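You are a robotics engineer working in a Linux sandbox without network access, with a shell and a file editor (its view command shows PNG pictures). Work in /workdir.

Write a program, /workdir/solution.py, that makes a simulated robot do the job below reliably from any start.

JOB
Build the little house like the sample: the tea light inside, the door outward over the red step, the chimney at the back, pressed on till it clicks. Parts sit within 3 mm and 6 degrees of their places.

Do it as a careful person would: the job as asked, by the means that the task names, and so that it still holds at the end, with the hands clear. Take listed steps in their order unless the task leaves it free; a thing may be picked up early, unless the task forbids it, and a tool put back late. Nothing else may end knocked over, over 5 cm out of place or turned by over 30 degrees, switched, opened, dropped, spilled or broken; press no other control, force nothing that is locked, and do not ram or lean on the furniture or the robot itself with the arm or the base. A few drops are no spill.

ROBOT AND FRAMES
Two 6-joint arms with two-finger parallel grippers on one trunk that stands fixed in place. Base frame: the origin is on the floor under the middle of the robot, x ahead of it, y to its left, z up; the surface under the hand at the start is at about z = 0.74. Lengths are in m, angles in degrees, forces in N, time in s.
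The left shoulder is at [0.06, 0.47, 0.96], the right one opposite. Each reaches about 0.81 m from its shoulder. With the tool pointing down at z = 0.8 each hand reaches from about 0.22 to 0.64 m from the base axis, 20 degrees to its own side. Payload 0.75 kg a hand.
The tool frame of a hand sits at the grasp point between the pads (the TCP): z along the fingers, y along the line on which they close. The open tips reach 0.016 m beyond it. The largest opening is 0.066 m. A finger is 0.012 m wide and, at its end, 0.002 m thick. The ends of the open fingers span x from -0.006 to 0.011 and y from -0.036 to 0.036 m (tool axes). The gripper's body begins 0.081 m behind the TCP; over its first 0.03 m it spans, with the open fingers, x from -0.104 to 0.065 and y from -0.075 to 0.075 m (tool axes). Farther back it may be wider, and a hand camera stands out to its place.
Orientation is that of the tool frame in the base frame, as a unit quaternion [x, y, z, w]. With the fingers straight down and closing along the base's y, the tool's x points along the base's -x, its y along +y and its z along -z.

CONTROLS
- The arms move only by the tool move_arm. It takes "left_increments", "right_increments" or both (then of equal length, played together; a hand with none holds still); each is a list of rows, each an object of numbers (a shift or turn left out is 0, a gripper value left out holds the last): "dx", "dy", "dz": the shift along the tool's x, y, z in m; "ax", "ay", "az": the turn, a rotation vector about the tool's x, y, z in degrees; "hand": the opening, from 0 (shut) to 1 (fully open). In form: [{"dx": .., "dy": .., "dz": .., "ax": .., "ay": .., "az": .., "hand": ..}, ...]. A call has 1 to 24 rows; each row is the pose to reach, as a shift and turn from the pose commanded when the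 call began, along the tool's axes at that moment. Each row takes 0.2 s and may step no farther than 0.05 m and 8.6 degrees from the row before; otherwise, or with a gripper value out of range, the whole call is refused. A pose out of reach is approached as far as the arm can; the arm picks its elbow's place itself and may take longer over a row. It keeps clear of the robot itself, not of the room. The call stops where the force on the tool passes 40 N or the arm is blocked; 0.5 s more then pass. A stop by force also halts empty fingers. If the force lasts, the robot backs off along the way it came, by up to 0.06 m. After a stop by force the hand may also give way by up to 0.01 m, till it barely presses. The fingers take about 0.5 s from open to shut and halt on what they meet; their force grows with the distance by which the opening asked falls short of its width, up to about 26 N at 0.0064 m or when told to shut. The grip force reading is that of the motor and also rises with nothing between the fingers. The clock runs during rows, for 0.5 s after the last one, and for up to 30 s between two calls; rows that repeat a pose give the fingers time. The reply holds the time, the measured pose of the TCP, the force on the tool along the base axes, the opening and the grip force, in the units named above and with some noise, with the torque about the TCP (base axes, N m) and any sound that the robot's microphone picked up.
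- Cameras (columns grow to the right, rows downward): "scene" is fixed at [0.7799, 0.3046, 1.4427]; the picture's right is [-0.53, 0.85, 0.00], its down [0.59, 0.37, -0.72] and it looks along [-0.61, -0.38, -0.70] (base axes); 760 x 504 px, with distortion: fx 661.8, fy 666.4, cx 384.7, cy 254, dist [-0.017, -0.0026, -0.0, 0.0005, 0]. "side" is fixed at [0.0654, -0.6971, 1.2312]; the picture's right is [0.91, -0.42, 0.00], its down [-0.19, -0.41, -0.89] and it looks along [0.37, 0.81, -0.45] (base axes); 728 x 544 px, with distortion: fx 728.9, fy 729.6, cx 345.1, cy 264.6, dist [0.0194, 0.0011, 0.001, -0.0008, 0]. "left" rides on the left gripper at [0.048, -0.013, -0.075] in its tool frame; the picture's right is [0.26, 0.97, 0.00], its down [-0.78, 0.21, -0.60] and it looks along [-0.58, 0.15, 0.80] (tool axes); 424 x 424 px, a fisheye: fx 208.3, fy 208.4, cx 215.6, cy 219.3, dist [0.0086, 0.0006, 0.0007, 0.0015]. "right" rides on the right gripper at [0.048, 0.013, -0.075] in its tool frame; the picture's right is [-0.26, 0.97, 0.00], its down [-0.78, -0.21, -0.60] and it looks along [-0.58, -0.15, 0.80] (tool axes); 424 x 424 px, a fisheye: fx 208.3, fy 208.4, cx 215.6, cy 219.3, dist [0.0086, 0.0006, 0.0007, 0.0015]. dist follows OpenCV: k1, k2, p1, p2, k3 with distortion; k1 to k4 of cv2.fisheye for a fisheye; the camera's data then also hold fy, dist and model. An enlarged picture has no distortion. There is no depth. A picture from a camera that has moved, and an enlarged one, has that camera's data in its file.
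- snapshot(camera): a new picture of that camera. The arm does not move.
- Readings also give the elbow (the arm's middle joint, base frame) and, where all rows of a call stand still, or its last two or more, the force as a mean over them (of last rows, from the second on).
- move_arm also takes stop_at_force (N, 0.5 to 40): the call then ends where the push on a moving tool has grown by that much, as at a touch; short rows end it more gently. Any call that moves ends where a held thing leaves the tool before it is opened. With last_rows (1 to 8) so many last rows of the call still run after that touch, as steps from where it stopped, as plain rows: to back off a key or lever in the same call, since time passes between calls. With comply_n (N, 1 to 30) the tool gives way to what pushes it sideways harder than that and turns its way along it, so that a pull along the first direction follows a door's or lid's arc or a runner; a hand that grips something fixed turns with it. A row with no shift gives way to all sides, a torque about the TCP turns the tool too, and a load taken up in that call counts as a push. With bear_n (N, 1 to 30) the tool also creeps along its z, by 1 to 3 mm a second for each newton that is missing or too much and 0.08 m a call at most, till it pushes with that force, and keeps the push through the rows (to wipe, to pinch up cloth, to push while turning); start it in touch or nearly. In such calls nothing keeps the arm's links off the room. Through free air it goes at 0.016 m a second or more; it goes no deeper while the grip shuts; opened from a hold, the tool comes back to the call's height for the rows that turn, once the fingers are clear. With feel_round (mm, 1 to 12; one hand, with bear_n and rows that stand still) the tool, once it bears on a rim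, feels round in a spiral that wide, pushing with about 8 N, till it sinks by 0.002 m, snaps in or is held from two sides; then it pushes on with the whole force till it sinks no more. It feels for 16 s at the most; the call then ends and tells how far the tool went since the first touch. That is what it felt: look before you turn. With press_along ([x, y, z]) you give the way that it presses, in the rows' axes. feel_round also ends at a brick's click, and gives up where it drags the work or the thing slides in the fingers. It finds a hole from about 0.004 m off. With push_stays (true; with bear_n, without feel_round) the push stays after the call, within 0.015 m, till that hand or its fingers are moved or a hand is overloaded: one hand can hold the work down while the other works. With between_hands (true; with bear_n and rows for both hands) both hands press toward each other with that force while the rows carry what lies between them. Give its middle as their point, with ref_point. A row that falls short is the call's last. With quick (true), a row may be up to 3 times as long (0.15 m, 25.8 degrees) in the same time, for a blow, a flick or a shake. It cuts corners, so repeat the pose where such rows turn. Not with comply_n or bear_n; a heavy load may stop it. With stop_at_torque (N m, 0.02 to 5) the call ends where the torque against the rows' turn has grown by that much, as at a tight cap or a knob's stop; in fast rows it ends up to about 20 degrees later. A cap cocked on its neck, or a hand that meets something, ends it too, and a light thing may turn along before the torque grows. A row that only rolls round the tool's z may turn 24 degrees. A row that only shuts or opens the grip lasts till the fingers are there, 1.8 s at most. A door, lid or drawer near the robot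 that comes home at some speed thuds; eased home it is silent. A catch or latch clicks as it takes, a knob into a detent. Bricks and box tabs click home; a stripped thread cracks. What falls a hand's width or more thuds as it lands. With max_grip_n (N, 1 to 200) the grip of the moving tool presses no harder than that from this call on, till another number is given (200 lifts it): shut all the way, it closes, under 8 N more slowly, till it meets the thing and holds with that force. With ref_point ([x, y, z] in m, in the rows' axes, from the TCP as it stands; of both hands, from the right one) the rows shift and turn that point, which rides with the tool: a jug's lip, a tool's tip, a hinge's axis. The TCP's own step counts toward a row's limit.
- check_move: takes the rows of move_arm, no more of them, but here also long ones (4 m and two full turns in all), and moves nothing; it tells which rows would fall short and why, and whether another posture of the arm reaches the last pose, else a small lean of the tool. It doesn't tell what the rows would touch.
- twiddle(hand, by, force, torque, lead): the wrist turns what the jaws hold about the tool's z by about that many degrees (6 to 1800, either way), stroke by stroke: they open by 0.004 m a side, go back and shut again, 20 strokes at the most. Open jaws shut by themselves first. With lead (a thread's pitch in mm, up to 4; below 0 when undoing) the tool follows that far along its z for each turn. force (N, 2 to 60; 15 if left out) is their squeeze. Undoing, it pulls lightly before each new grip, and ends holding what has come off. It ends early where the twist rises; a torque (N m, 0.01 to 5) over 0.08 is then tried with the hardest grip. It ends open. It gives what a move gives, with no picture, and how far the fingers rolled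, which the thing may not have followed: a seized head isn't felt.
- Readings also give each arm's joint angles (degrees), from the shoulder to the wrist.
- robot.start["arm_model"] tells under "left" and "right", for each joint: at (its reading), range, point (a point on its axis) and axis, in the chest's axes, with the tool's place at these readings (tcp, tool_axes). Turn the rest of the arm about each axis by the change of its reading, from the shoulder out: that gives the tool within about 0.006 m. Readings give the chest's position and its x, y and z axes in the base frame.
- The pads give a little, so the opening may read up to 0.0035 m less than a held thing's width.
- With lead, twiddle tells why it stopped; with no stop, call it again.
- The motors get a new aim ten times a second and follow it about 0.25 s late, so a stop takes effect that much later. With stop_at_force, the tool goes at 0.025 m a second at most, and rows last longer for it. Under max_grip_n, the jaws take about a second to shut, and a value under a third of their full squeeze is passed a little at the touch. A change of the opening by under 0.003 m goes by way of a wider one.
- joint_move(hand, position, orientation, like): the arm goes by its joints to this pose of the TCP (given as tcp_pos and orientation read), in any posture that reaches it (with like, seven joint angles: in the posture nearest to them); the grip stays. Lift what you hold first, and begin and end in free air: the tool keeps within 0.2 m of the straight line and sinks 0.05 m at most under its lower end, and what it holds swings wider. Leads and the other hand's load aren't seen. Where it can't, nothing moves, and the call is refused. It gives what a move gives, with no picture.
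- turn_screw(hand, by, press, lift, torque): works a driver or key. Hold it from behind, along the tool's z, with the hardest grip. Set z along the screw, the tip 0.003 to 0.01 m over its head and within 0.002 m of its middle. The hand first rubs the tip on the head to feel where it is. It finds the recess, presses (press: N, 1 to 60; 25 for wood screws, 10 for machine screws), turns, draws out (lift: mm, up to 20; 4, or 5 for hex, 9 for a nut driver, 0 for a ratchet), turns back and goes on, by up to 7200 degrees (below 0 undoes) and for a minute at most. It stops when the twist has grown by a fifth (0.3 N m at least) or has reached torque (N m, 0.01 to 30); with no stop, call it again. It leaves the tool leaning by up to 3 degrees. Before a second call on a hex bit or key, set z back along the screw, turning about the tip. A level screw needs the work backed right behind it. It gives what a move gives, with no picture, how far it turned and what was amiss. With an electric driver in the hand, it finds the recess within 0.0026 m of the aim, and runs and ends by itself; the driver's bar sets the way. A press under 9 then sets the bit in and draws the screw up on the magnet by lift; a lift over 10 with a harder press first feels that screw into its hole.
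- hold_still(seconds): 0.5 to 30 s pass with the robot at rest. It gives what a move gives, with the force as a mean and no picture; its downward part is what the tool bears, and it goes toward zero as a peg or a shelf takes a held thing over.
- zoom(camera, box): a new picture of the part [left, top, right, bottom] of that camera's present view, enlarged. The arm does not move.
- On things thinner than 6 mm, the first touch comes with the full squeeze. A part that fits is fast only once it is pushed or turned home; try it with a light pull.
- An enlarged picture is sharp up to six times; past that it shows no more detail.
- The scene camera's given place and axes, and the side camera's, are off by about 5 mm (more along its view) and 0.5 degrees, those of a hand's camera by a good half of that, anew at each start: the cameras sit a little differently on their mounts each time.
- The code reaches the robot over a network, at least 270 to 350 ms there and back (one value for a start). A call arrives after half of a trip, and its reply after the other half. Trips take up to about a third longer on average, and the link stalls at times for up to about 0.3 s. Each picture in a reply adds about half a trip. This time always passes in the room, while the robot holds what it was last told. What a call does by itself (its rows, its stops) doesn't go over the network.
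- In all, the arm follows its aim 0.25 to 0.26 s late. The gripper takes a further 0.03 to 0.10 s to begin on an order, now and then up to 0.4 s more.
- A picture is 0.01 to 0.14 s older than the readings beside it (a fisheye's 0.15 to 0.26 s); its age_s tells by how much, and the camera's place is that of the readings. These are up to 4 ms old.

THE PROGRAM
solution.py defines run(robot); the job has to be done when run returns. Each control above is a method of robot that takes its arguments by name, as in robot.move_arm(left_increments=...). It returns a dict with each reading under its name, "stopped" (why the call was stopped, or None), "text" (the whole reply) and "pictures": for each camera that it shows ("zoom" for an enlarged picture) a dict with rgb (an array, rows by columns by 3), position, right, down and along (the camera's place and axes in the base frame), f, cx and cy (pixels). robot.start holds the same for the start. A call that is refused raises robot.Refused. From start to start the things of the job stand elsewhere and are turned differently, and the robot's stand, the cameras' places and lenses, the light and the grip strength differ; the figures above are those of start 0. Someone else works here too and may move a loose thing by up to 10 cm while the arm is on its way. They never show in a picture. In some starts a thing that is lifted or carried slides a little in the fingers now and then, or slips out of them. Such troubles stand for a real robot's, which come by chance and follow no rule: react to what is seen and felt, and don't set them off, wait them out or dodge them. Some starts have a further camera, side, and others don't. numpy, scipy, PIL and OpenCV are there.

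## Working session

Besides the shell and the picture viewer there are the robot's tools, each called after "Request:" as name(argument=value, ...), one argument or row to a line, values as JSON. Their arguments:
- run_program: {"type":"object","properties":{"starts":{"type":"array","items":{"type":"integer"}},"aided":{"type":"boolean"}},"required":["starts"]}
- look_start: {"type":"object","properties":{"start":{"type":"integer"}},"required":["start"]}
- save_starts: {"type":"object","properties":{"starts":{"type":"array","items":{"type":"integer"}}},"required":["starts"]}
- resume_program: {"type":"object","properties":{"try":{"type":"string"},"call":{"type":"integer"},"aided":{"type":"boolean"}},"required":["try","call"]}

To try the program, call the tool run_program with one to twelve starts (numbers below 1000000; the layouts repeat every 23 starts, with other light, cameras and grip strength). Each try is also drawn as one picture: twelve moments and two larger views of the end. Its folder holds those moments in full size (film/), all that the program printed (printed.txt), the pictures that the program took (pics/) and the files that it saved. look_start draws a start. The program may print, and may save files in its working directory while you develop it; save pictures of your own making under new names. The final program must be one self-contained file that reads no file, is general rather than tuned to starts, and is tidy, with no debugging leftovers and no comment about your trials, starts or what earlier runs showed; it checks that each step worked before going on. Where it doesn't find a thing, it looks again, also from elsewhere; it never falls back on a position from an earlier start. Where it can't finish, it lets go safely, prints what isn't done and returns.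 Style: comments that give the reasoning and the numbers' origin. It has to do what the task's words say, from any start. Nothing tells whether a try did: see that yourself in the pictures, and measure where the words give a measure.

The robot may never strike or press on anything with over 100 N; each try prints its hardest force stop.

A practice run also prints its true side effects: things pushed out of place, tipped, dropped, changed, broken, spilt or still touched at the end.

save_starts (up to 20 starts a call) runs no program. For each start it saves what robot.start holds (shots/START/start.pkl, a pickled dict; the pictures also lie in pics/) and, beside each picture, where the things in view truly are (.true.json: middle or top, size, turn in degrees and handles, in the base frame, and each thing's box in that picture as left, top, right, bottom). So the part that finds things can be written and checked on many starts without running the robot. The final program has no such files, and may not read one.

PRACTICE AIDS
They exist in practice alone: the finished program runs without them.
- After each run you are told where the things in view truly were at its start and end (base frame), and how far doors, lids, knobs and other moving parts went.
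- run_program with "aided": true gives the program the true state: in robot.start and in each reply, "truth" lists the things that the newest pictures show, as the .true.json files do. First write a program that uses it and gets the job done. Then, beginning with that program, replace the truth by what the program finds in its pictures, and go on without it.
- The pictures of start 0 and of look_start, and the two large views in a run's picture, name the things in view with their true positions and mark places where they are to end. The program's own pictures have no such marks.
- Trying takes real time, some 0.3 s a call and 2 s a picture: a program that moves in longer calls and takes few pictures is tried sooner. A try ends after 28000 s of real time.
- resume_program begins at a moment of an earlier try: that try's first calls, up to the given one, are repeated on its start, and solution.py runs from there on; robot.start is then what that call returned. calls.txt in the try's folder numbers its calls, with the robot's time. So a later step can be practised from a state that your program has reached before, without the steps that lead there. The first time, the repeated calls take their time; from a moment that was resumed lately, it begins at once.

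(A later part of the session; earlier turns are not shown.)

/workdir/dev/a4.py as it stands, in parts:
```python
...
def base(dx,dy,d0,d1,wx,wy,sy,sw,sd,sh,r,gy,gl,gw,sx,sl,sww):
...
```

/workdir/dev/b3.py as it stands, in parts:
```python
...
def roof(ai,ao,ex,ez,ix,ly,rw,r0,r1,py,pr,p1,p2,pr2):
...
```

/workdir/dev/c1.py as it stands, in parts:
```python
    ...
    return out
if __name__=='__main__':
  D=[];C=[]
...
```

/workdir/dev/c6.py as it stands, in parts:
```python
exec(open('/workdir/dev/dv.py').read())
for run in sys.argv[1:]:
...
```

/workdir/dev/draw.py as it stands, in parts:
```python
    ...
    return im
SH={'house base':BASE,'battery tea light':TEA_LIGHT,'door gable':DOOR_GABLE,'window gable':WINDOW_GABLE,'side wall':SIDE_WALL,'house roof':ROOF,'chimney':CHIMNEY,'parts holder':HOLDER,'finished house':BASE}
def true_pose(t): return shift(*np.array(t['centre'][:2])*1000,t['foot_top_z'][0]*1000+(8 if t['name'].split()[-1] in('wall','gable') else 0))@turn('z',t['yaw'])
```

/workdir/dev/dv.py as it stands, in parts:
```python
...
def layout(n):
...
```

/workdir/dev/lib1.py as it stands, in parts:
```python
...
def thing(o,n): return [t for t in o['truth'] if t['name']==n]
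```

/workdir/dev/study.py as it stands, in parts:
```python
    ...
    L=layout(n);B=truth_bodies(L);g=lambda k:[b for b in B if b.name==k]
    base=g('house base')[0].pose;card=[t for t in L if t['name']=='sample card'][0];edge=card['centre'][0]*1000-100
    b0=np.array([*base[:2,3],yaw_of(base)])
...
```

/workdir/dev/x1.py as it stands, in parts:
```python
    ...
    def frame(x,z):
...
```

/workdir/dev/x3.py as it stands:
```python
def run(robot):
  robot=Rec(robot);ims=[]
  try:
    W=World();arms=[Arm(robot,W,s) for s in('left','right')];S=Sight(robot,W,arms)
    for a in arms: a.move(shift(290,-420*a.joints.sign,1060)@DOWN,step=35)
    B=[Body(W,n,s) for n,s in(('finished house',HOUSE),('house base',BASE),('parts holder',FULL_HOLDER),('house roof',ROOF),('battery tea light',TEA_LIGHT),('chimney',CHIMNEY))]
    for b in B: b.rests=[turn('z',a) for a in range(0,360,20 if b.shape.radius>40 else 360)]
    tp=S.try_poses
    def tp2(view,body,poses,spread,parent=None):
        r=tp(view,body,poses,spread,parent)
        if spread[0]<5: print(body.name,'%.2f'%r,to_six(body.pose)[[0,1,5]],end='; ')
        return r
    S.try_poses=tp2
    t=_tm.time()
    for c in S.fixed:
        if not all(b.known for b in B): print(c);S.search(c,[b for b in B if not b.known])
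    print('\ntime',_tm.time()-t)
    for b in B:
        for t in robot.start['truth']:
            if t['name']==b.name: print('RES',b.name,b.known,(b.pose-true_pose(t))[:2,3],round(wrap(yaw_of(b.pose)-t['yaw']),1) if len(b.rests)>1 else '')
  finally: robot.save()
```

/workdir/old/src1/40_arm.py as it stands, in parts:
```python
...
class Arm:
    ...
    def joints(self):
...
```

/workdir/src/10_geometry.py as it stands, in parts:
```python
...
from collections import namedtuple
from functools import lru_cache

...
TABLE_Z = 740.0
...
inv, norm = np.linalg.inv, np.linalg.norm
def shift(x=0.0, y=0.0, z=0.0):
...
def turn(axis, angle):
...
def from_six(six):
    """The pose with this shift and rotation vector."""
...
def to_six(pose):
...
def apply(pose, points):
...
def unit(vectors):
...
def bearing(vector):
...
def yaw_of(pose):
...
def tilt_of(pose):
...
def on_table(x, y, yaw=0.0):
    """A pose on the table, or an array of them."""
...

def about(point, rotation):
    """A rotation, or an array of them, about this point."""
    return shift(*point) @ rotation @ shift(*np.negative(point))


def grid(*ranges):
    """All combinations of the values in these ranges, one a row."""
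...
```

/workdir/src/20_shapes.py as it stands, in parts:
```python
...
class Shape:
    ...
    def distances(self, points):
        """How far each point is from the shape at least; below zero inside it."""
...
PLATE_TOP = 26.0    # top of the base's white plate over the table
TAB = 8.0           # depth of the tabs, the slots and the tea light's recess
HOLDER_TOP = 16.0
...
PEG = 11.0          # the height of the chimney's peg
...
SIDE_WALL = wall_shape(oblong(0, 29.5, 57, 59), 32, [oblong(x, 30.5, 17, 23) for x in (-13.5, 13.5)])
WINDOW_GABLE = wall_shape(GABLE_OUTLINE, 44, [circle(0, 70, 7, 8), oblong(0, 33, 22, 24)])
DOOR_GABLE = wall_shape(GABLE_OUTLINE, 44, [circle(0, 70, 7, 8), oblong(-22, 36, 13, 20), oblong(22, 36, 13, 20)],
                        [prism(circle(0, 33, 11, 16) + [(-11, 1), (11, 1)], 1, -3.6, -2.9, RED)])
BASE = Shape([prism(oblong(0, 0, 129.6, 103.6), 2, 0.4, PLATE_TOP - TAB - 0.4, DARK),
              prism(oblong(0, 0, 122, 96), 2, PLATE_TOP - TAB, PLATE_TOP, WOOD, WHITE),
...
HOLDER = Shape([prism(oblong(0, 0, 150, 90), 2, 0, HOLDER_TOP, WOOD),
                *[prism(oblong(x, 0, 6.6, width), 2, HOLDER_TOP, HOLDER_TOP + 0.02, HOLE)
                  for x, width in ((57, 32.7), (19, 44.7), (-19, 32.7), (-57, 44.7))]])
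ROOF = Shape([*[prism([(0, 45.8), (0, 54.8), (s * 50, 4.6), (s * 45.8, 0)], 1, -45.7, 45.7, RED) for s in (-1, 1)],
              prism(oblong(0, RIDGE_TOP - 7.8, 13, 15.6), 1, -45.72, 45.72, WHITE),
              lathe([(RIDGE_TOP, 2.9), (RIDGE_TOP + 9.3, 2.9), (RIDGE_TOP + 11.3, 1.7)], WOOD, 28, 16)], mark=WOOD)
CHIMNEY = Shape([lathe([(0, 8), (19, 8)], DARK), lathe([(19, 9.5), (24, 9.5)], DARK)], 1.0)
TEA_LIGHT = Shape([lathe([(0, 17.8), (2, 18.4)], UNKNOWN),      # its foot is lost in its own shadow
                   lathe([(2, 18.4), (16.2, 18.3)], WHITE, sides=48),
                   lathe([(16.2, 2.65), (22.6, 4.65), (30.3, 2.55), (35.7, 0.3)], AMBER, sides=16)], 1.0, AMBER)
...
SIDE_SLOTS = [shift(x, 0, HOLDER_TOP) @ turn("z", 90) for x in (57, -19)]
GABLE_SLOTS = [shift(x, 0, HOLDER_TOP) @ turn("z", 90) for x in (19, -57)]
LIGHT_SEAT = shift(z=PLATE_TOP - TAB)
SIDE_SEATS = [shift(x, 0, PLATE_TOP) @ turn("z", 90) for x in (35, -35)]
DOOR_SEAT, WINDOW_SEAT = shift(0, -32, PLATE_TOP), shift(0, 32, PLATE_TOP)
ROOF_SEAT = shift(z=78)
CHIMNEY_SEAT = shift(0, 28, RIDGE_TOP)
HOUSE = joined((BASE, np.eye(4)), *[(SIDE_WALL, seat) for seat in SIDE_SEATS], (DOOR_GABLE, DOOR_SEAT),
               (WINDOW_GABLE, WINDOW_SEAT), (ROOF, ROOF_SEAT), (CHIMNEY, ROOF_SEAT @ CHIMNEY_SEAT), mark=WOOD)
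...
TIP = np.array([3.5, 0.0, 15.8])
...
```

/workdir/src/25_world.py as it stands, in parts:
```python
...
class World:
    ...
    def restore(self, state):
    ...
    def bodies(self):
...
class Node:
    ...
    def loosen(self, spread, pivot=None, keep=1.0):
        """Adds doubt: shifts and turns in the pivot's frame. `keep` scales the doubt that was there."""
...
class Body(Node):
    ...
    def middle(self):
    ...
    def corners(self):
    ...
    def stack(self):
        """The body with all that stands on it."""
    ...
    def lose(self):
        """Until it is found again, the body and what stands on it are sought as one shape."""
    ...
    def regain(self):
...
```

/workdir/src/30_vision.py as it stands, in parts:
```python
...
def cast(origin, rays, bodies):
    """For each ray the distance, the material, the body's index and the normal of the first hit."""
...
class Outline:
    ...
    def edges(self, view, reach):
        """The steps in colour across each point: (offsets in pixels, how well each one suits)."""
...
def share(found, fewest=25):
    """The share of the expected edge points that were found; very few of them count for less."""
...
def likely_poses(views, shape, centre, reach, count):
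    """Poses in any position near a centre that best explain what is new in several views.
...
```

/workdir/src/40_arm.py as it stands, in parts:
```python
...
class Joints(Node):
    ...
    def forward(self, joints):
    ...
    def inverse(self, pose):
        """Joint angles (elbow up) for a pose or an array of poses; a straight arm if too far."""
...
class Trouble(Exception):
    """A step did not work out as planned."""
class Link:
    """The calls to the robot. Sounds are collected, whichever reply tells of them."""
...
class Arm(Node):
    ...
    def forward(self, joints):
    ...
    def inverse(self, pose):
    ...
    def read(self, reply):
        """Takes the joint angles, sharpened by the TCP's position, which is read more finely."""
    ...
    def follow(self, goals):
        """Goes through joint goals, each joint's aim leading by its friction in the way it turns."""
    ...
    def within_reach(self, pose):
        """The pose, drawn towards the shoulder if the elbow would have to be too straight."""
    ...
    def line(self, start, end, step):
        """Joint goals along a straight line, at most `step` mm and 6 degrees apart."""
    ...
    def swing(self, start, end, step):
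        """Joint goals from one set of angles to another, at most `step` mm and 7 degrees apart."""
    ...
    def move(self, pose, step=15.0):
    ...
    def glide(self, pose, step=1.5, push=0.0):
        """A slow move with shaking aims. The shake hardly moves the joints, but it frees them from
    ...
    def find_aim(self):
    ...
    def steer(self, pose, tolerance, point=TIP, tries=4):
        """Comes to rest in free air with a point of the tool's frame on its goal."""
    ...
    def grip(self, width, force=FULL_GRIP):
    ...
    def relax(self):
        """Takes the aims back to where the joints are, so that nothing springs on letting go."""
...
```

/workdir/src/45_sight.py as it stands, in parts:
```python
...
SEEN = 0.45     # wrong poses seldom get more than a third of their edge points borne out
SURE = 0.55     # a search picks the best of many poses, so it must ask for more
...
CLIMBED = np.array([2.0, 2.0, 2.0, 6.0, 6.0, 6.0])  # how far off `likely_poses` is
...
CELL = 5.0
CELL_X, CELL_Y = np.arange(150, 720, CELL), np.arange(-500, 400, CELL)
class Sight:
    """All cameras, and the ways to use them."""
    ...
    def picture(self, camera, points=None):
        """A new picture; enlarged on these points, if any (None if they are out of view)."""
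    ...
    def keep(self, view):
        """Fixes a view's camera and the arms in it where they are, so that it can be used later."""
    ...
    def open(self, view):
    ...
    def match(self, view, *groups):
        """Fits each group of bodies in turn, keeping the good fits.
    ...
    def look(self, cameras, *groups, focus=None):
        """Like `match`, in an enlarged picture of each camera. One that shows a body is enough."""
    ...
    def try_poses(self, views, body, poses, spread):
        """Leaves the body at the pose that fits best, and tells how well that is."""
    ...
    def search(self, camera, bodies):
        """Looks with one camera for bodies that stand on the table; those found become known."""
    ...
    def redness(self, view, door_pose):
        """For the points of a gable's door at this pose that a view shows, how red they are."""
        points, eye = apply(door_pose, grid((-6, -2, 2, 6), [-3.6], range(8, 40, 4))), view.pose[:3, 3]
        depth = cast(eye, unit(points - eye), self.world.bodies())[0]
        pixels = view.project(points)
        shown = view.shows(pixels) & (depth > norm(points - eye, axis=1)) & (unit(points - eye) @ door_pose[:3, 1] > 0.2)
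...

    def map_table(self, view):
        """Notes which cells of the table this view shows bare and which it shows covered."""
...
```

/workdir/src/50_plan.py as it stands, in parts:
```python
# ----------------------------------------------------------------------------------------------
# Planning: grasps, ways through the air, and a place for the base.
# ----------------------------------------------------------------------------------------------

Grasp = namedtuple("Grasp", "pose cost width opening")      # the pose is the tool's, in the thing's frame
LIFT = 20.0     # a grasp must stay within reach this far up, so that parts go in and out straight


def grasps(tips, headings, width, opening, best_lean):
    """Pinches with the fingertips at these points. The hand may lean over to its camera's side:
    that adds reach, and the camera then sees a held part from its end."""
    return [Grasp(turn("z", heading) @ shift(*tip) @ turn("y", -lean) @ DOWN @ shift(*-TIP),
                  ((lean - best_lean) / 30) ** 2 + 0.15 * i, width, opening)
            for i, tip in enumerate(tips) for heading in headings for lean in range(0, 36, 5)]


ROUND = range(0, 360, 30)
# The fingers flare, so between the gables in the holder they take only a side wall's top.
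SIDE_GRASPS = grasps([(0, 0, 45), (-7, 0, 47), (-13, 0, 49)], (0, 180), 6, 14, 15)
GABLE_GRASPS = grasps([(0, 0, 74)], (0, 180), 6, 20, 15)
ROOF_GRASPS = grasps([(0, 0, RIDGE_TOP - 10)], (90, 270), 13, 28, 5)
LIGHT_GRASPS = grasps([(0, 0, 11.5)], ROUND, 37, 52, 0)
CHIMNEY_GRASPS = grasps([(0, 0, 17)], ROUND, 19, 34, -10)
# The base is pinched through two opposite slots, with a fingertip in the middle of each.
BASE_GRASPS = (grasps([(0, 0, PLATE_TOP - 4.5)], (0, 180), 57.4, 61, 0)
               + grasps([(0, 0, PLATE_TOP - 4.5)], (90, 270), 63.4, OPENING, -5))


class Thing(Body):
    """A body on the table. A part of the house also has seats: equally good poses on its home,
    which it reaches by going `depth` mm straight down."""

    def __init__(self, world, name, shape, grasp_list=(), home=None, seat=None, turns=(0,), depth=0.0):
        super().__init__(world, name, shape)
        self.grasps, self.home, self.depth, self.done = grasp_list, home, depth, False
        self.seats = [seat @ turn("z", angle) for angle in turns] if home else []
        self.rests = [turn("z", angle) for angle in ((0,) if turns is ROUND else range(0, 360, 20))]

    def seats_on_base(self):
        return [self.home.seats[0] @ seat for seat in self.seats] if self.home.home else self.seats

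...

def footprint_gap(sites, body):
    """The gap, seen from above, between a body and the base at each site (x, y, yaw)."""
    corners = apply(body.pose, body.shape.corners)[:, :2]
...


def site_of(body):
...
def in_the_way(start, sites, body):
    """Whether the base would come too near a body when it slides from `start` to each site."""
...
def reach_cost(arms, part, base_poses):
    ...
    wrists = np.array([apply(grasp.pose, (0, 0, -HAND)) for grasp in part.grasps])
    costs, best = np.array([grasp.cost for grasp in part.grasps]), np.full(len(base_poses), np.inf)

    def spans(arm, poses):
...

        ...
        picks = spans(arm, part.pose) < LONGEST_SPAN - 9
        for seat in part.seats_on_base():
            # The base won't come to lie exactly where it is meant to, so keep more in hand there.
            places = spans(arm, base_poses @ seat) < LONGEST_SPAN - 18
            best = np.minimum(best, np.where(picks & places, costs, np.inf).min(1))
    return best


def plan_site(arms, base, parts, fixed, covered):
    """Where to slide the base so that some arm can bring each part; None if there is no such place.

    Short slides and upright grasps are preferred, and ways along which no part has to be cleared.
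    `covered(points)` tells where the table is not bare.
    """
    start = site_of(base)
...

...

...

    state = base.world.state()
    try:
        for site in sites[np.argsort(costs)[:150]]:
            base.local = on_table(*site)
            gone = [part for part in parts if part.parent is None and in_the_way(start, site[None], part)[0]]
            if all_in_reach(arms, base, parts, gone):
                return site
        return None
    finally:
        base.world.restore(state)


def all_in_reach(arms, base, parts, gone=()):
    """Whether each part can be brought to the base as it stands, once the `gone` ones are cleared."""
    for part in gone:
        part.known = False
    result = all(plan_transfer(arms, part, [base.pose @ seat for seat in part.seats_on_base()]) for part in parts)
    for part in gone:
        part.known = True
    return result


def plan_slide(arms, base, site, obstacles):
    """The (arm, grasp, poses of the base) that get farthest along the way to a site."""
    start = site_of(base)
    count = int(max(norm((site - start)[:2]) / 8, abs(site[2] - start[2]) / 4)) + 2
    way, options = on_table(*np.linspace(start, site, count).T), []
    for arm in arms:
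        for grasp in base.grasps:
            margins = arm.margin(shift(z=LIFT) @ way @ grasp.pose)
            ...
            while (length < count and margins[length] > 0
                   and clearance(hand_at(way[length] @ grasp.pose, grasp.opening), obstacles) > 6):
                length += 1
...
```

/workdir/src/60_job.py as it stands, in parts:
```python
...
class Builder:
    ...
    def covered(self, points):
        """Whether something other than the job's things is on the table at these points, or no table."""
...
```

```bash
cd /workdir && python3 - <<'EOF'
f='src/50_plan.py'
old=open(f).read()
site=old[old.index('def footprint_gap'):old.index('    state = base.world.state()')]
slide=old[old.index('def plan_slide'):]
new='''# ----------------------------------------------------------------------------------------------
# Grasps.
# ----------------------------------------------------------------------------------------------

# The pose is the tool's, in the thing's frame.
Grasp = namedtuple("Grasp", "pose cost width opening force")
LIGHT_GRIP = 12.0   # N; ample for parts of a few dozen grams, if the pads have a good hold of them
ROUND = range(0, 360, 30)


def hand_at(pose, opening):
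    return [Placed(PALM, pose), *(Placed(f, pose @ shift(y=s * opening / 2)) for f, s in zip(FINGERS, (-1, 1)))]


class Grasps(list):
    """Grasps to choose from, with arrays to sift them all at once."""

    def __init__(self, *lists):
        super().__init__(sum(lists, []))
        self.poses, self.costs = np.array([g.pose for g in self]), np.array([g.cost for g in self])
        self.openings = np.array([g.opening for g in self])

    def heights(self, pose):
        """How high the palm and the fingers are over the table, with the thing at this pose."""
        rise = (pose @ self.poses)[:, 2]
        palm, *fingers = [(rise[:, :3] @ shape.corners.T).min(1) + side * rise[:, 1] * self.openings / 2
                          for shape, side in zip((PALM, *FINGERS), (0, -1, 1))] + rise[:, 3] - TABLE_Z
        return palm, np.minimum(*fingers)


def from_above(tips, headings, width, opening, best_lean, force=LIGHT_GRIP):
    """Grasps of an upright thing, with the fingertips at one of these (x, y, z, cost). The hand may
    lean over to its camera's side: that adds reach, and the camera then sees a held part's end."""
    return [Grasp(turn("z", heading) @ shift(*tip) @ turn("y", -lean) @ DOWN @ shift(*-TIP),
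                  ((lean - best_lean) / 30) ** 2 + cost, width, opening, force)
            for *tip, cost in tips for heading in headings for lean in range(0, 36, 5)]


def from_all_round(frame, spots, width):
    """Grasps of a fallen part that close along a frame's y on one of these (x, z, cost). Where the
    table is in the way, the fingertips may stop short of the spot and hold with their corners."""
    ends = [(turn("y", angle) @ turn("z", spin) @ shift(*depth * UP - TIP), cost)
            for angle in range(0, 360, 10) for spin in (0, 180)
            for depth, cost in ((5, 0), (2, 0.2), (0, 0.5), (-2, 0.9))]
    return [Grasp(frame @ shift(x, 0, z) @ end, 1 + cost + more, width, min(width + 14, OPENING), FULL_GRIP)
            for x, z, cost in spots for end, more in ends]


# The fingers flare, so between the gables in the holder they take only a side wall's top.
SIDE_GRASPS = Grasps(from_above([(0, 0, 45, 0), (-7, 0, 47, 0.15), (-13, 0, 49, 0.3)], (0, 180), 6, 14, 15))
GABLE_GRASPS = Grasps(from_above([(0, 0, 74, 0)], (0, 180), 6, 20, 15))
ROOF_GRASPS = Grasps(from_above([(x, 0, RIDGE_TOP - 11.5, abs(x) / 20) for x in (0, -10, 10)], (90, 270), 13, 26, 5))
LIGHT_GRASPS = Grasps(from_above([(0, 0, 8.8, 0), (0, 0, 10, 0.4), (0, 0, 11.5, 0.9)], ROUND, 37, 52, 0))
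CHIMNEY_GRASPS = Grasps(from_above([(0, 0, 11, 0)], ROUND, 17.5, 32, -10))
# The base is pinched through two opposite slots, with a fingertip in the middle of each.
BASE_GRASPS = Grasps(from_above([(0, 0, PLATE_TOP - 4.5, 0)], (0, 180), 57.4, 61, 0, FULL_GRIP),
                     from_above([(0, 0, PLATE_TOP - 4.5, 0)], (90, 270), 63.4, OPENING, -5, FULL_GRIP))

# A fallen wall is taken by its faces or its edges. Of a gable only the tab is narrow enough.
FACES, EDGES = np.eye(4), turn("z", 90)
SIDE_RESCUES = Grasps(from_all_round(FACES, [(x, z, 0.2) for x in (-18, 0, 18) for z in (10, 30, 49)], 6),
                      from_all_round(EDGES, [(0, z, abs(z - 33) / 40) for z in (8, 20, 33, 43, 52)], 57),
                      from_all_round(turn("x", 90), [(x, 0, 0.8) for x in (-24, 24)], 59),
                      from_all_round(EDGES, [(0, -7.7, 1)], 32))
GABLE_RESCUES = Grasps(from_all_round(FACES, [(x, z, 0.2) for x in (-27, 27) for z in (11, 35, 56)]
                                      + [(0, 5, 0.2), (0, 82, 0.2)], 6),
                       from_all_round(EDGES, [(0, -7.7, 1)], 44))
ROOF_RESCUES = Grasps(from_all_round(EDGES, [(x, RIDGE_TOP - 5, abs(x) / 80) for x in (-38, -19, 0, 19, 38)], 13),
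                      *[from_all_round(turn("z", heading) @ shift(z=50.3) @ turn("x", 45),
                                       [(x, z, 0.6) for x in (-36, 0, 36) for z in (-35, -57)], 6.3)
                        for heading in (90, 270)])
LIGHT_RESCUES = Grasps(*[from_all_round(turn("z", heading), [(0, 10, 0)], 37) for heading in ROUND[:6]])
CHIMNEY_RESCUES = Grasps(*[from_all_round(turn("z", heading), [(0, 12, 0)], 17) for heading in ROUND[:6]])


'''
open('src/48_grasps.py','w').write(new.replace('from_all_round(turn("x", 90), [(x, 0, 0.8)','from_all_round(shift(z=29.5) @ turn("x", 90), [(x, 0, 0.8)'))
new='''# ----------------------------------------------------------------------------------------------
# Planning: who carries a part and how, ways through the air, and places to look from.
# ----------------------------------------------------------------------------------------------

LIFT = 20.0     # a grasp must stay within reach this far up and back, to go in and out straight
MIDDLE = np.array([390.0, 0.0])     # where both arms reach the table best
Plan = namedtuple("Plan", "arm grasp place")


class Place(namedtuple("Place", "home seat depth")):
    """A pose on a home (or, with none, in the room) that a part enters going `depth` mm down."""

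    @property
    def pose(self):
        return self.home.pose @ self.seat if self.home else self.seat


def places(home, seats, angles, depth):
    return [Place(home, seat @ turn("z", angle), depth) for seat in seats for angle in angles]


class Thing(Body):
    """A body on the table. A part of the house has equally good seats, and a wall slots to wait in."""

    def __init__(self, world, name, shape, grasps=None, rescues=None, seats=(), slots=()):
        super().__init__(world, name, shape)
        self.grasps, self.rescues, self.seats, self.slots = grasps, rescues, seats, slots
        self.is_round = len(seats) == len(ROUND)
        self.turns = [turn("z", angle) for angle in ((0,) if self.is_round else range(0, 360, 20))]

    def off(self, place):
        """How far the part is from a place: (mm, degrees)."""
        relative = inv(place.pose) @ self.pose
        return (norm(apply(relative, self.shape.middle) - self.shape.middle),
                tilt_of(relative) if self.is_round else norm(to_six(relative)[3:]))

    def vacant(self, candidates):
        """Those of these places in which no other part stands."""
        others = [body for body in self.world.bodies() if body is not self and body.parent]
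        return [place for place in candidates if place.home.known and not any(
            body.parent is place.home and norm((body.local - place.seat)[:3, 3]) < TAB for body in others)]

    def shapes_at(self, pose):
        """The part, with what stands on it, at another pose."""
        return [Placed(body.shape, pose @ inv(self.pose) @ body.pose) for body in self.stack()]


def things_of(world):
    return [body for body in world.bodies() if isinstance(body, Thing)]


def obstacles_of(world, *but):
    return [Placed(thing.shape, thing.pose) for thing in things_of(world) if thing not in but]


def clearance(movers, obstacles, enough):
    """The least gap between two lists of placed shapes, or `enough` if it is wider than that."""
    gap = enough
    for shape, pose in movers:
        for other, other_pose in obstacles:
            if norm(apply(pose, shape.middle) - apply(other_pose, other.middle)) < shape.radius + other.radius + gap:
                relative = inv(other_pose) @ pose
                gap = min(gap, other.distances(apply(relative, shape.feelers)).min(),
                          shape.distances(apply(inv(relative), other.feelers)).min())
    return gap


def is_clear(movers, obstacles, gap):
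    """Whether placed shapes keep a gap all round, and more to the table with the low things on it."""
    lowest = min(apply(pose, shape.corners)[:, 2].min() for shape, pose in movers)
    return lowest > TABLE_Z + 10 + gap and clearance(movers, obstacles, gap) >= gap


class Holds:
    """What it costs each arm to hold a part at one pose with each grasp; infinity where it can't."""

    def __init__(self, arms, part, grasps, pose):
        self.part, self.grasps, self.pose = part, grasps, pose
        self.obstacles = obstacles_of(part.world, *part.stack())
        self.crowding = lru_cache(None)(self.crowding)
        palm, fingers = grasps.heights(pose)
        above = (palm > 4) & (fingers > 0.3)
        tools = pose @ grasps.poses[above]
        lean = np.degrees(np.arccos(np.clip(-tools[:, 2, 2], -1, 1)))
        self.costs = np.full((len(arms), len(grasps)), np.inf)
        for arm, costs in zip(arms, self.costs):
            margin = arm.margin(np.array([tools, shift(z=LIFT) @ tools, tools @ shift(z=-LIFT)])).min(0)
            strain = np.maximum(10 - margin, 0) / 25 + np.abs(arm.inverse(tools)[:, 5]) / 800
            costs[above] = np.where(margin > 0, strain + lean / 500 + (np.maximum(lean - 35, 0) / 30) ** 2, np.inf)

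    def crowding(self, index):
        """The further cost of a grasp for coming near other things; worked out only when asked for."""
        grasp = self.grasps[index]
        palm, *fingers = hand_at(self.pose @ grasp.pose, grasp.opening)
        near, far = clearance(fingers, self.obstacles, 6), clearance([palm], self.obstacles, 15)
        shut = hand_at(grasp.pose, grasp.width + 2.5)
        if near < 0.3 or far < 4 or clearance(shut, self.part.shapes_at(np.eye(4)), 1) < 0:
            return np.inf
        return (6 - near) / 5 + (15 - far) / 10

    def some(self, count):
        """For the first arm, good grasps that differ from each other: (cost, grasp)."""
        costs, chosen = self.grasps.costs + self.costs[0], []
        cameras = self.grasps.poses @ (50, 0, -80, 1)
        while len(chosen) < count and costs.min() < np.inf:
            index = costs.argmin()
            if self.crowding(index) < np.inf:
                chosen.append((costs[index] + self.crowding(index), self.grasps[index]))
                costs[norm(cameras - cameras[index], axis=1) < 25] = np.inf
            costs[index] = np.inf
        return chosen


def plan_transfer(arms, part, grasps, start, targets):
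    """The best way for one arm to take a part from a pose to one of these places, or None."""
    first = Holds(arms, part, grasps, start)
    lasts = [Holds(arms, part, grasps, place.pose) for place in targets]
    costs = np.reshape([grasps.costs + first.costs + last.costs for last in lasts], (-1, *first.costs.shape))
    best, least = None, np.inf
    for flat in np.argsort(costs, axis=None):
        target, arm, grasp = np.unravel_index(flat, costs.shape)
        cost = costs[target, arm, grasp]
        if cost >= least:
            break
        cost += first.crowding(grasp)
        if cost < least and cost + lasts[target].crowding(grasp) < least:
            best, least = Plan(arms[arm], grasps[grasp], targets[target]), cost + lasts[target].crowding(grasp)
    return best


def plan_put(arm, targets):
    """The best of these places for the part that an arm holds, as it holds it; or None."""
    grasps = Grasps([arm.grasp._replace(pose=inv(arm.held.local), width=arm.grasp.opening)])
    options = [(cost, place) for place in targets for cost, _ in Holds([arm], arm.held, grasps, place.pose).some(1)]
    return min(options, key=lambda option: option[0])[1] if options else None


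def plan_handover(arms, part, targets):
    """Plans for one arm to hold a part out and for the other to take it to a place; or None."""
    options, obstacles = [], obstacles_of(part.world, *part.stack())
    for giver, taker in (arms, arms[::-1]):
        gives = Holds([giver], part, part.rescues, part.pose).some(25)
        options += [(cost + more, giver, give, Plan(taker, take, place))
                    for place in (targets if gives else ()) for grasps in (part.grasps, part.rescues)
                    for more, take in Holds([taker], part, grasps, place.pose).some(15) for cost, give in gives]
    ways = grid((120, 180, 240), range(0, 360, 15), (0, 25, 50, 75), range(0, 360, 45))
    meetings = np.array([on_table(*MIDDLE, yaw) @ shift(z=height) @ turn("z", towards) @ turn("y", tilt)
                         @ turn("z", -towards) @ shift(*-part.shape.middle) for height, yaw, tilt, towards in ways])
    for _, giver, give, plan in sorted(options, key=lambda option: option[0]):
        hands = [hand_at(grasp.pose, grasp.opening) for grasp in (give, plan.grasp)]
        if clearance(*hands, 10) < 10:
            continue
        margin = np.min([arm.margin(meetings @ grasp.pose @ shift(z=-back))
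                         for arm, grasp in ((giver, give), plan[:2]) for back in (0, 80)], axis=0)
        # The taker's camera should look down, to see the part against the table.
        costs = np.maximum(20 - margin, 0) / 10 + ways[:, 0] / 200 + 3 * (meetings @ plan.grasp.pose)[:, 2, 2]
        for index in np.argsort(costs)[:100]:
            movers = [Placed(shape, meetings[index] @ pose) for shape, pose in sum(hands, part.shapes_at(np.eye(4)))]
            if margin[index] > 3 and is_clear(movers, obstacles, 25):
                return Plan(giver, give, Place(None, meetings[index], 0)), plan
    return None


def plan_way(arm, goal, obstacles, opening):
    """Joint goals that go straight up, over and straight down: the lowest such way that is clear."""
    def clear(pose):
        load = arm.held.shapes_at(pose @ arm.held.local) if arm.held else []
        return is_clear(hand_at(pose, opening) + load, obstacles, 20)

    start = arm.goal_pose
    for height in np.arange(min(start[2, 3], goal[2, 3]), TABLE_Z + 400, 20):
        first, last = (shift(z=max(height - pose[2, 3], 0)) @ pose for pose in (start, goal))
        up, down = arm.line(start, first, 15.0), arm.line(last, goal, 15.0)
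        over = arm.swing(up[-1], arm.inverse(arm.within_reach(last)), 22.0 if arm.held else 32.0)
        if all(clear(arm.forward(joints)) for joints in [up[-1], *over]):
            return up + over + over[-1:] + down + down[-1:]
    raise Trouble(f"the {arm.side} arm has no clear way")


def viewpoints(arms, points, obstacles, count):
    """(arm, pose) for hand cameras to see these points well, from directions that differ."""
    centre, options, chosen = np.mean(points, axis=0), [], []
    for azimuth, tilt in grid(ROUND, (10, 25, 40, 55)):
        lean = turn("z", azimuth) @ turn("y", tilt) @ turn("z", -azimuth)
        eye = centre + 260 * lean[:3, 2]
        shown = (cast(eye, unit(points - eye), obstacles)[0] > norm(points - eye, axis=1) - 1).mean()
        for arm in arms:
            # The camera's best view is just past the fingertips, 20 degrees off the tool's axis.
            pose = (shift(*eye) @ lean @ turn("z", bearing(centre - arm.joints.shoulder)) @ turn("y", 20)
                    @ DOWN @ shift(*-arm.eye.local[:3, 3]))
            if arm.margin(pose) > 0 and is_clear(hand_at(pose, OPENING), obstacles_of(arm.world), 35):
                options.append([shown - abs(tilt - 25) / 100, lean[:3, 2], arm, pose])
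    for _ in range(min(count, len(options))):
        _, direction, *view = max(options, key=lambda option: option[0])
        chosen.append(view)
        for option in options:
            option[0] -= np.exp(-(norm(option[1] - direction) / 0.6) ** 2)
    return chosen


def free_spots(part, covered, obstacles, wish):
    """Spots on the bare table with room for a part, those near a wished-for point first.

    `covered(points)` tells where the table is not bare."""
    cells, spots = grid(CELL_X, CELL_Y), []
    taken = covered(cells)
    for shape, pose in obstacles:
        sides = ConvexHull(apply(pose, shape.corners)[:, :2]).equations
        taken |= (cells @ sides[:, :2].T + sides[:, 2]).max(1) < 15
    room = CELL * distance_transform_edt(~taken.reshape(len(CELL_X), -1)).ravel() - part.shape.radius
    costs = np.where(room > 5, norm(cells - wish, axis=1) - 3 * np.minimum(room, 40), np.inf)
    while len(spots) < 8 and costs.min() < np.inf:
        spots.append(cells[costs.argmin()])
        costs[norm(cells - spots[-1], axis=1) < 60] = np.inf
    return spots


def rests(part, spots, tilts):
    """Places for a part on these spots of the table, tipped by these angles, facing any way."""
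    postures = [turn("x", tilt) @ shift(*-part.shape.middle) for tilt in tilts]
    return [Place(None, on_table(*spot, yaw) @ shift(z=-apply(pose, part.shape.corners)[:, 2].min()) @ pose, 0)
            for spot in spots for pose in postures for yaw in ROUND]


# ----------------------------------------------------------------------------------------------
# Planning a site for the base. The holder is mostly out of the right arm's reach, and the base
# out of the left arm's.
# ----------------------------------------------------------------------------------------------

'''+site.replace('''    costs, best = np.array([grasp.cost for grasp in part.grasps]), np.full(len(base_poses), np.inf)
''','''    best = np.full(len(base_poses), np.inf)
''').replace('''        for seat in part.seats_on_base():
''','''        for home, seat, _ in part.seats:
            seat = home.seats[0].seat @ seat if home.seats else seat
''').replace('places = spans','puts = spans').replace('picks & places, costs','picks & puts, part.grasps.costs').replace('''    `covered(points)` tells where the table is not bare.
''','')+'''    for site in sites[np.argsort(costs)[:150]]:
        gone = [part for part in parts if part.parent is None and in_the_way(start, site[None], part)[0]]
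        if all_in_reach(arms, base, on_table(*site), parts, gone):
            return site
    return None


def all_in_reach(arms, base, pose, parts, gone=()):
    """Whether the parts can be mounted one by one on the base at this pose, with some `gone` aside."""
    state = base.world.state()
    try:
        base.local = pose
        for part in gone:
            part.found = False
        for part in parts:
            plan = plan_transfer(arms, part, part.grasps, part.pose, part.vacant(part.seats))
            if plan is None:
                return False
            part.parent, part.local, part.found = plan.place.home, plan.place.seat, True
        return True
    finally:
        base.world.restore(state)
        for part in gone:
            part.found = True


'''+slide.replace('obstacles) > 6)','obstacles, 6) >= 6)')
open(f,'w').write(new)
EOF
tail -25 src/50_plan.py
```

```text
        base.world.restore(state)
        for part in gone:
            part.found = True


def plan_slide(arms, base, site, obstacles):
    """The (arm, grasp, poses of the base) that get farthest along the way to a site."""
    start = site_of(base)
    count = int(max(norm((site - start)[:2]) / 8, abs(site[2] - start[2]) / 4)) + 2
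    way, options = on_table(*np.linspace(start, site, count).T), []
    for arm in arms:
        for grasp in base.grasps:
            margins = arm.margin(shift(z=LIFT) @ way @ grasp.pose)
            length = 0
            while (length < count and margins[length] > 0
                   and clearance(hand_at(way[length] @ grasp.pose, grasp.opening), obstacles, 6) >= 6):
                length += 1
            if length > 1:
                cost = grasp.cost + max(10 - margins[:length].min(), 0) / 20 - 8 * length / count
                options.append((cost + abs(arm.inverse(way[0] @ grasp.pose)[5]) / 400, arm, grasp, way[:length]))
    if not options:
        raise Trouble("no arm can take hold of the base")
    return min(options, key=lambda option: option[0])[1:]
```

```bash
cd /workdir && cat > src/55_scout.py <<'EOF'
# ----------------------------------------------------------------------------------------------
# Getting about, and keeping track of the things.
# ----------------------------------------------------------------------------------------------

# How far off a thing may be (shifts and turns in its own frame; for a held one, at the fingertips).
IN_SLOT = np.array([0.3, 0.25, 0.1, 1.5, 0.2, 0.6])
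NUDGED = np.array([1.5, 1.5, 0.0, 0.0, 0.0, 1.0])
LET_GO = np.array([1.0, 1.0, 1.5, 2.5, 2.5, 2.0])
PINCHED = np.array([1.5, 0.3, 1.5, 1.5, 2.5, 1.5])
SLIPPED = np.array([6.0, 0.3, 6.0, 3.0, 15.0, 3.0])


class Scout:
    """Knows the things of the job and where they are."""

    def __init__(self, robot):
        self.link, self.world = Link(robot), World()
        self.arms = [Arm(self.link, self.world, side) for side in ("left", "right")]
        self.sight = Sight(self.link, self.world, self.arms)
        thing = partial(Thing, self.world)
        self.sample, self.holder = thing("sample", HOUSE), thing("holder", HOLDER)
        self.base = thing("base", BASE, BASE_GRASPS)
        on_base, in_holder = partial(places, self.base, TAB), partial(places, self.holder, TAB, (0, 180))
        self.light = thing("tea light", TEA_LIGHT, LIGHT_GRASPS, LIGHT_RESCUES, on_base(ROUND, LIGHT_SEAT))
        sides = [thing("side wall", SIDE_WALL, SIDE_GRASPS, SIDE_RESCUES, on_base((0, 180), seat),
                       in_holder(*SIDE_SLOTS)) for seat in SIDE_SEATS]
        # The door's gable gets its door once a picture has shown where that is.
        self.door, self.window = self.gables = [
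            thing(name, WINDOW_GABLE, GABLE_GRASPS, GABLE_RESCUES, on_base(angles, seat), in_holder(*GABLE_SLOTS))
            for name, angles, seat in (("door gable", [0], DOOR_SEAT), ("window gable", (0, 180), WINDOW_SEAT))]
        self.roof = thing("roof", ROOF, ROOF_GRASPS, ROOF_RESCUES, places(self.base, 0, [0], ROOF_SEAT))
        self.chimney = thing("chimney", CHIMNEY, CHIMNEY_GRASPS, CHIMNEY_RESCUES,
                             places(self.roof, PEG, ROUND, CHIMNEY_SEAT))
        # The side walls go before the gables: between two gables they would have only 0.5 mm to spare.
        self.walls = sides + self.gables
        self.parts = [self.light, *self.walls, self.roof, self.chimney]
        for wall, slot in zip(self.walls, SIDE_SLOTS + GABLE_SLOTS):
            wall.put(self.holder.pose @ slot, IN_SLOT, self.holder)
            wall.regain()
        self.holder.lose()

    def go(self, arm, goal, opening=None):
        obstacles = obstacles_of(self.world, *(arm.held.stack() if arm.held else ()))
        for other in self.arms:
            if other is not arm and other.held:
                obstacles += hand_at(other.pose, other.width)
        arm.follow(plan_way(arm, goal, obstacles, max(arm.width, opening or 0)))
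        if opening and not arm.held and abs(opening - arm.width) > 0.5:
            arm.grip(opening)

    def travel(self, arm, goal, opening=None):
        """Takes an arm to a pose, after the other one has made room (unless it holds out a part)."""
        self.park(*(other for other in self.arms if other is not arm))
        self.go(arm, goal, opening)

    def park(self, *arms):
        for arm in arms:
            pose = shift(290, 0.9 * arm.joints.shoulder[1], 1060) @ DOWN
            if not arm.held and norm((arm.pose - pose)[:3, 3]) > 50:
                self.go(arm, pose)

    def look_round(self, arm):
        """A wide picture of all that stands on the table, which corrects the arm's offsets."""
        standing = [thing for thing in things_of(self.world) if thing.family()[0].parent is None]
        view = self.sight.picture(arm.side)
        if standing and any(self.sight.match(view, standing).values()):
            self.sight.map_table(view)

    def hand_cameras(self, points, count, arms=None):
        """Brings hand cameras to see these points from several sides, and names each in its turn."""
        arms = arms or [arm for arm in self.arms if arm.held] or self.arms
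        views = viewpoints(arms, points, count)
        for arm, pose in sorted(views, key=lambda view: view[0] is not views[0][0]):
            self.travel(arm, pose, OPENING)
            self.look_round(arm)
            yield arm.side

    def cameras(self, points, count):
        yield from self.sight.fixed
        yield from self.hand_cameras(points, count)

    def survey(self):
        """Finds all things, and measures the errors of both arms by them and by their own fingers."""
        self.park(*self.arms)
        for arm in self.arms:
            arm.find_aim()
        self.review()
        for camera in self.sight.fixed:
            self.sight.map_table(self.sight.picture(camera))
        for arm in self.arms:
            thing = min(self.holder, self.base, key=lambda thing: norm(thing.middle - arm.joints.shoulder))
            for camera in self.hand_cameras(thing.corners, 1, [arm]):
                for opening in (OPENING, 30):
                    arm.grip(opening)
                    self.sight.look([camera], arm.fingers, focus=apply(arm.pose, grid((-15, 20), (-55, 55), (-10, 16))))
                self.look_round(arm)
                self.sight.look([camera], thing.stack())
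        self.find_door()

    def find_door(self):
        """Looks which gable in the holder has the red door, and on which side."""
        slots = self.door.slots
        for slot in slots:
            for camera in self.cameras(apply(slot.pose, DOOR_POINTS), 1):
                view = self.sight.picture(camera, np.vstack([body.corners for body in self.holder.stack()]))
                if view and any(self.sight.match(view, self.holder.stack()).values()):
                    reds = [share(self.sight.redness(view, place.pose), 12) for place in slots]
                    if max(reds) > SEEN:
                        index = np.argmax(reds)
                        self.door.shape = self.door.own_shape = DOOR_GABLE
                        self.door.put(slots[index].pose, IN_SLOT, self.holder)
                        self.window.put(slots[index - 2].pose, IN_SLOT, self.holder)
                        return
        raise Trouble("no gable shows a door")

    def review(self):
        """Makes sure that all things are still where they were, and looks for those that are not."""
        families = [thing.stack() for thing in things_of(self.world) if thing.parent is None]
        for family in families:
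            family[0].loosen(NUDGED, on_table(*family[0].middle[:2]))
        # The wide picture is too coarse to measure by; it only tells what needs a closer look.
        state = self.world.state()
        verdicts = self.sight.match(self.sight.picture("scene"), *families)
        self.world.restore(state)
        for family in families:
            doubtful = [thing for thing in family if not verdicts.get(thing, thing.parent)]
            if doubtful:
                self.inspect(family, doubtful)
        # The sample is found first, so that its roof and chimney are not taken for the loose ones.
        missing = [thing for thing in (self.sample, self.base, self.holder, self.roof, *self.walls, self.light,
                                       self.chimney) if not thing.found]
        if missing:
            self.find(missing)

    def inspect(self, family, doubtful):
        missed = []
        for camera in self.cameras(np.vstack([thing.corners for thing in doubtful]), 2):
            verdicts = self.sight.look([camera], family)
            doubtful = [thing for thing in doubtful if not verdicts.get(thing)]
            missed += [] if camera in self.sight.fixed else verdicts
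            if not doubtful:
                break
        for thing in doubtful:
            if thing in missed and thing.known:
                thing.upset |= thing.parent is not None
                thing.lose()

    def find(self, things):
        self.park(*self.arms)
        for camera in self.sight.fixed:
            standing = [thing for thing in things if not thing.found and not thing.upset]
            if standing:
                self.sight.search(camera, standing)
        for thing in things:
            if not thing.found:
                self.hunt(thing)

    def hunt(self, thing):
        """Looks for a thing in any position: all round where it was, then at the likeliest place."""
        def views_round(centre, reach):
            points = centre + reach * grid((-1, -0.3, 0.3, 1), (-1, -0.3, 0.3, 1), (-0.5, 0, 0.5, 1))
            points[:, 2] = np.clip(points[:, 2], TABLE_Z, max(centre[2] + 60, TABLE_Z + 100))
            return [self.sight.keep(view) for camera in self.cameras(points, 3)
                    for view in [self.sight.picture(camera, points)] if view]

        last, shape = thing.pose, thing.shape
        for reach in (130, 330):
            centre = np.r_[thing.middle[:2], TABLE_Z + 20]
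            centre = apply(likely_poses(views_round(centre, reach), shape, centre, reach, 1)[0], shape.middle)
            views = views_round(centre, shape.radius + 10)
            state = self.world.state()
            if self.sight.try_poses(views, thing, likely_poses(views, shape, centre, shape.radius, 6), CLIMBED) > SURE:
                thing.regain()
                self.settle(thing)
                return
            self.world.restore(state)
        raise Trouble(f"the {thing.name} is not to be found")

    @staticmethod
    def settle(thing):
        """Notes how a thing that was found again lies: it may have fallen into a seat or a slot."""
        pose = thing.pose
        if thing.is_round:      # its grasps are laid out from its x axis, so take one that is level
            pose = pose @ turn("z", bearing(pose[2]) + 90)
        homes = [place.home for place in thing.vacant([*thing.seats, *thing.slots]) if thing.is_at(place, 4, 8)]
        thing.put(pose, LET_GO / 2, *homes[:1])
        thing.upset = not homes and thing.rescues is not None

    def unsettle(self, thing):
        """Whatever the hand has touched may have moved a little, with all that is joined to it."""
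        for body in thing.family():
            if body.parent is None:
                body.loosen(NUDGED, on_table(*body.middle[:2]))
            elif body is not self.chimney:
                body.loosen(IN_SLOT / 2 if body in self.walls else NUDGED)

    def covered(self, points):
        """Whether something other than the job's things is on the table at these points, or no table."""
        sides = ConvexHull(np.vstack([thing.corners[:, :2] for thing in things_of(self.world)])).equations
        amid = (grid(CELL_X, CELL_Y, [1]) @ sides.T).max(1).reshape(len(CELL_X), -1) < 15
        bare, not_bare = self.sight.votes
        free = (bare > 0) | ((not_bare == 0) & amid)
        i, j = (np.clip(((points[..., k] - cells[0]) / CELL).round().astype(int), 0, len(cells) - 1)
                for k, cells in enumerate((CELL_X, CELL_Y)))
        return ~free[i, j]

    def spots_for(self, part, wish, keep_free=()):
        return free_spots(part, self.covered, [*keep_free, *obstacles_of(self.world, *part.stack())], wish)


EOF
cat > src/60_job.py <<'EOF'
# ----------------------------------------------------------------------------------------------
# Taking and putting.
# ----------------------------------------------------------------------------------------------

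class Handler(Scout):
    """Moves things, and checks each move by sight."""

    @property
    def clicked(self):
        return "snap" in self.link.heard

    def take(self, arm, thing, grasp):
        """Closes the fingers on a thing, looking at it on the way in."""
        def back(distance):
            return thing.pose @ grasp.pose @ shift(z=-distance)

        self.travel(arm, back(APPROACH), grasp.opening)
        self.look_round(arm)
        for distance in (LIFT, 12):
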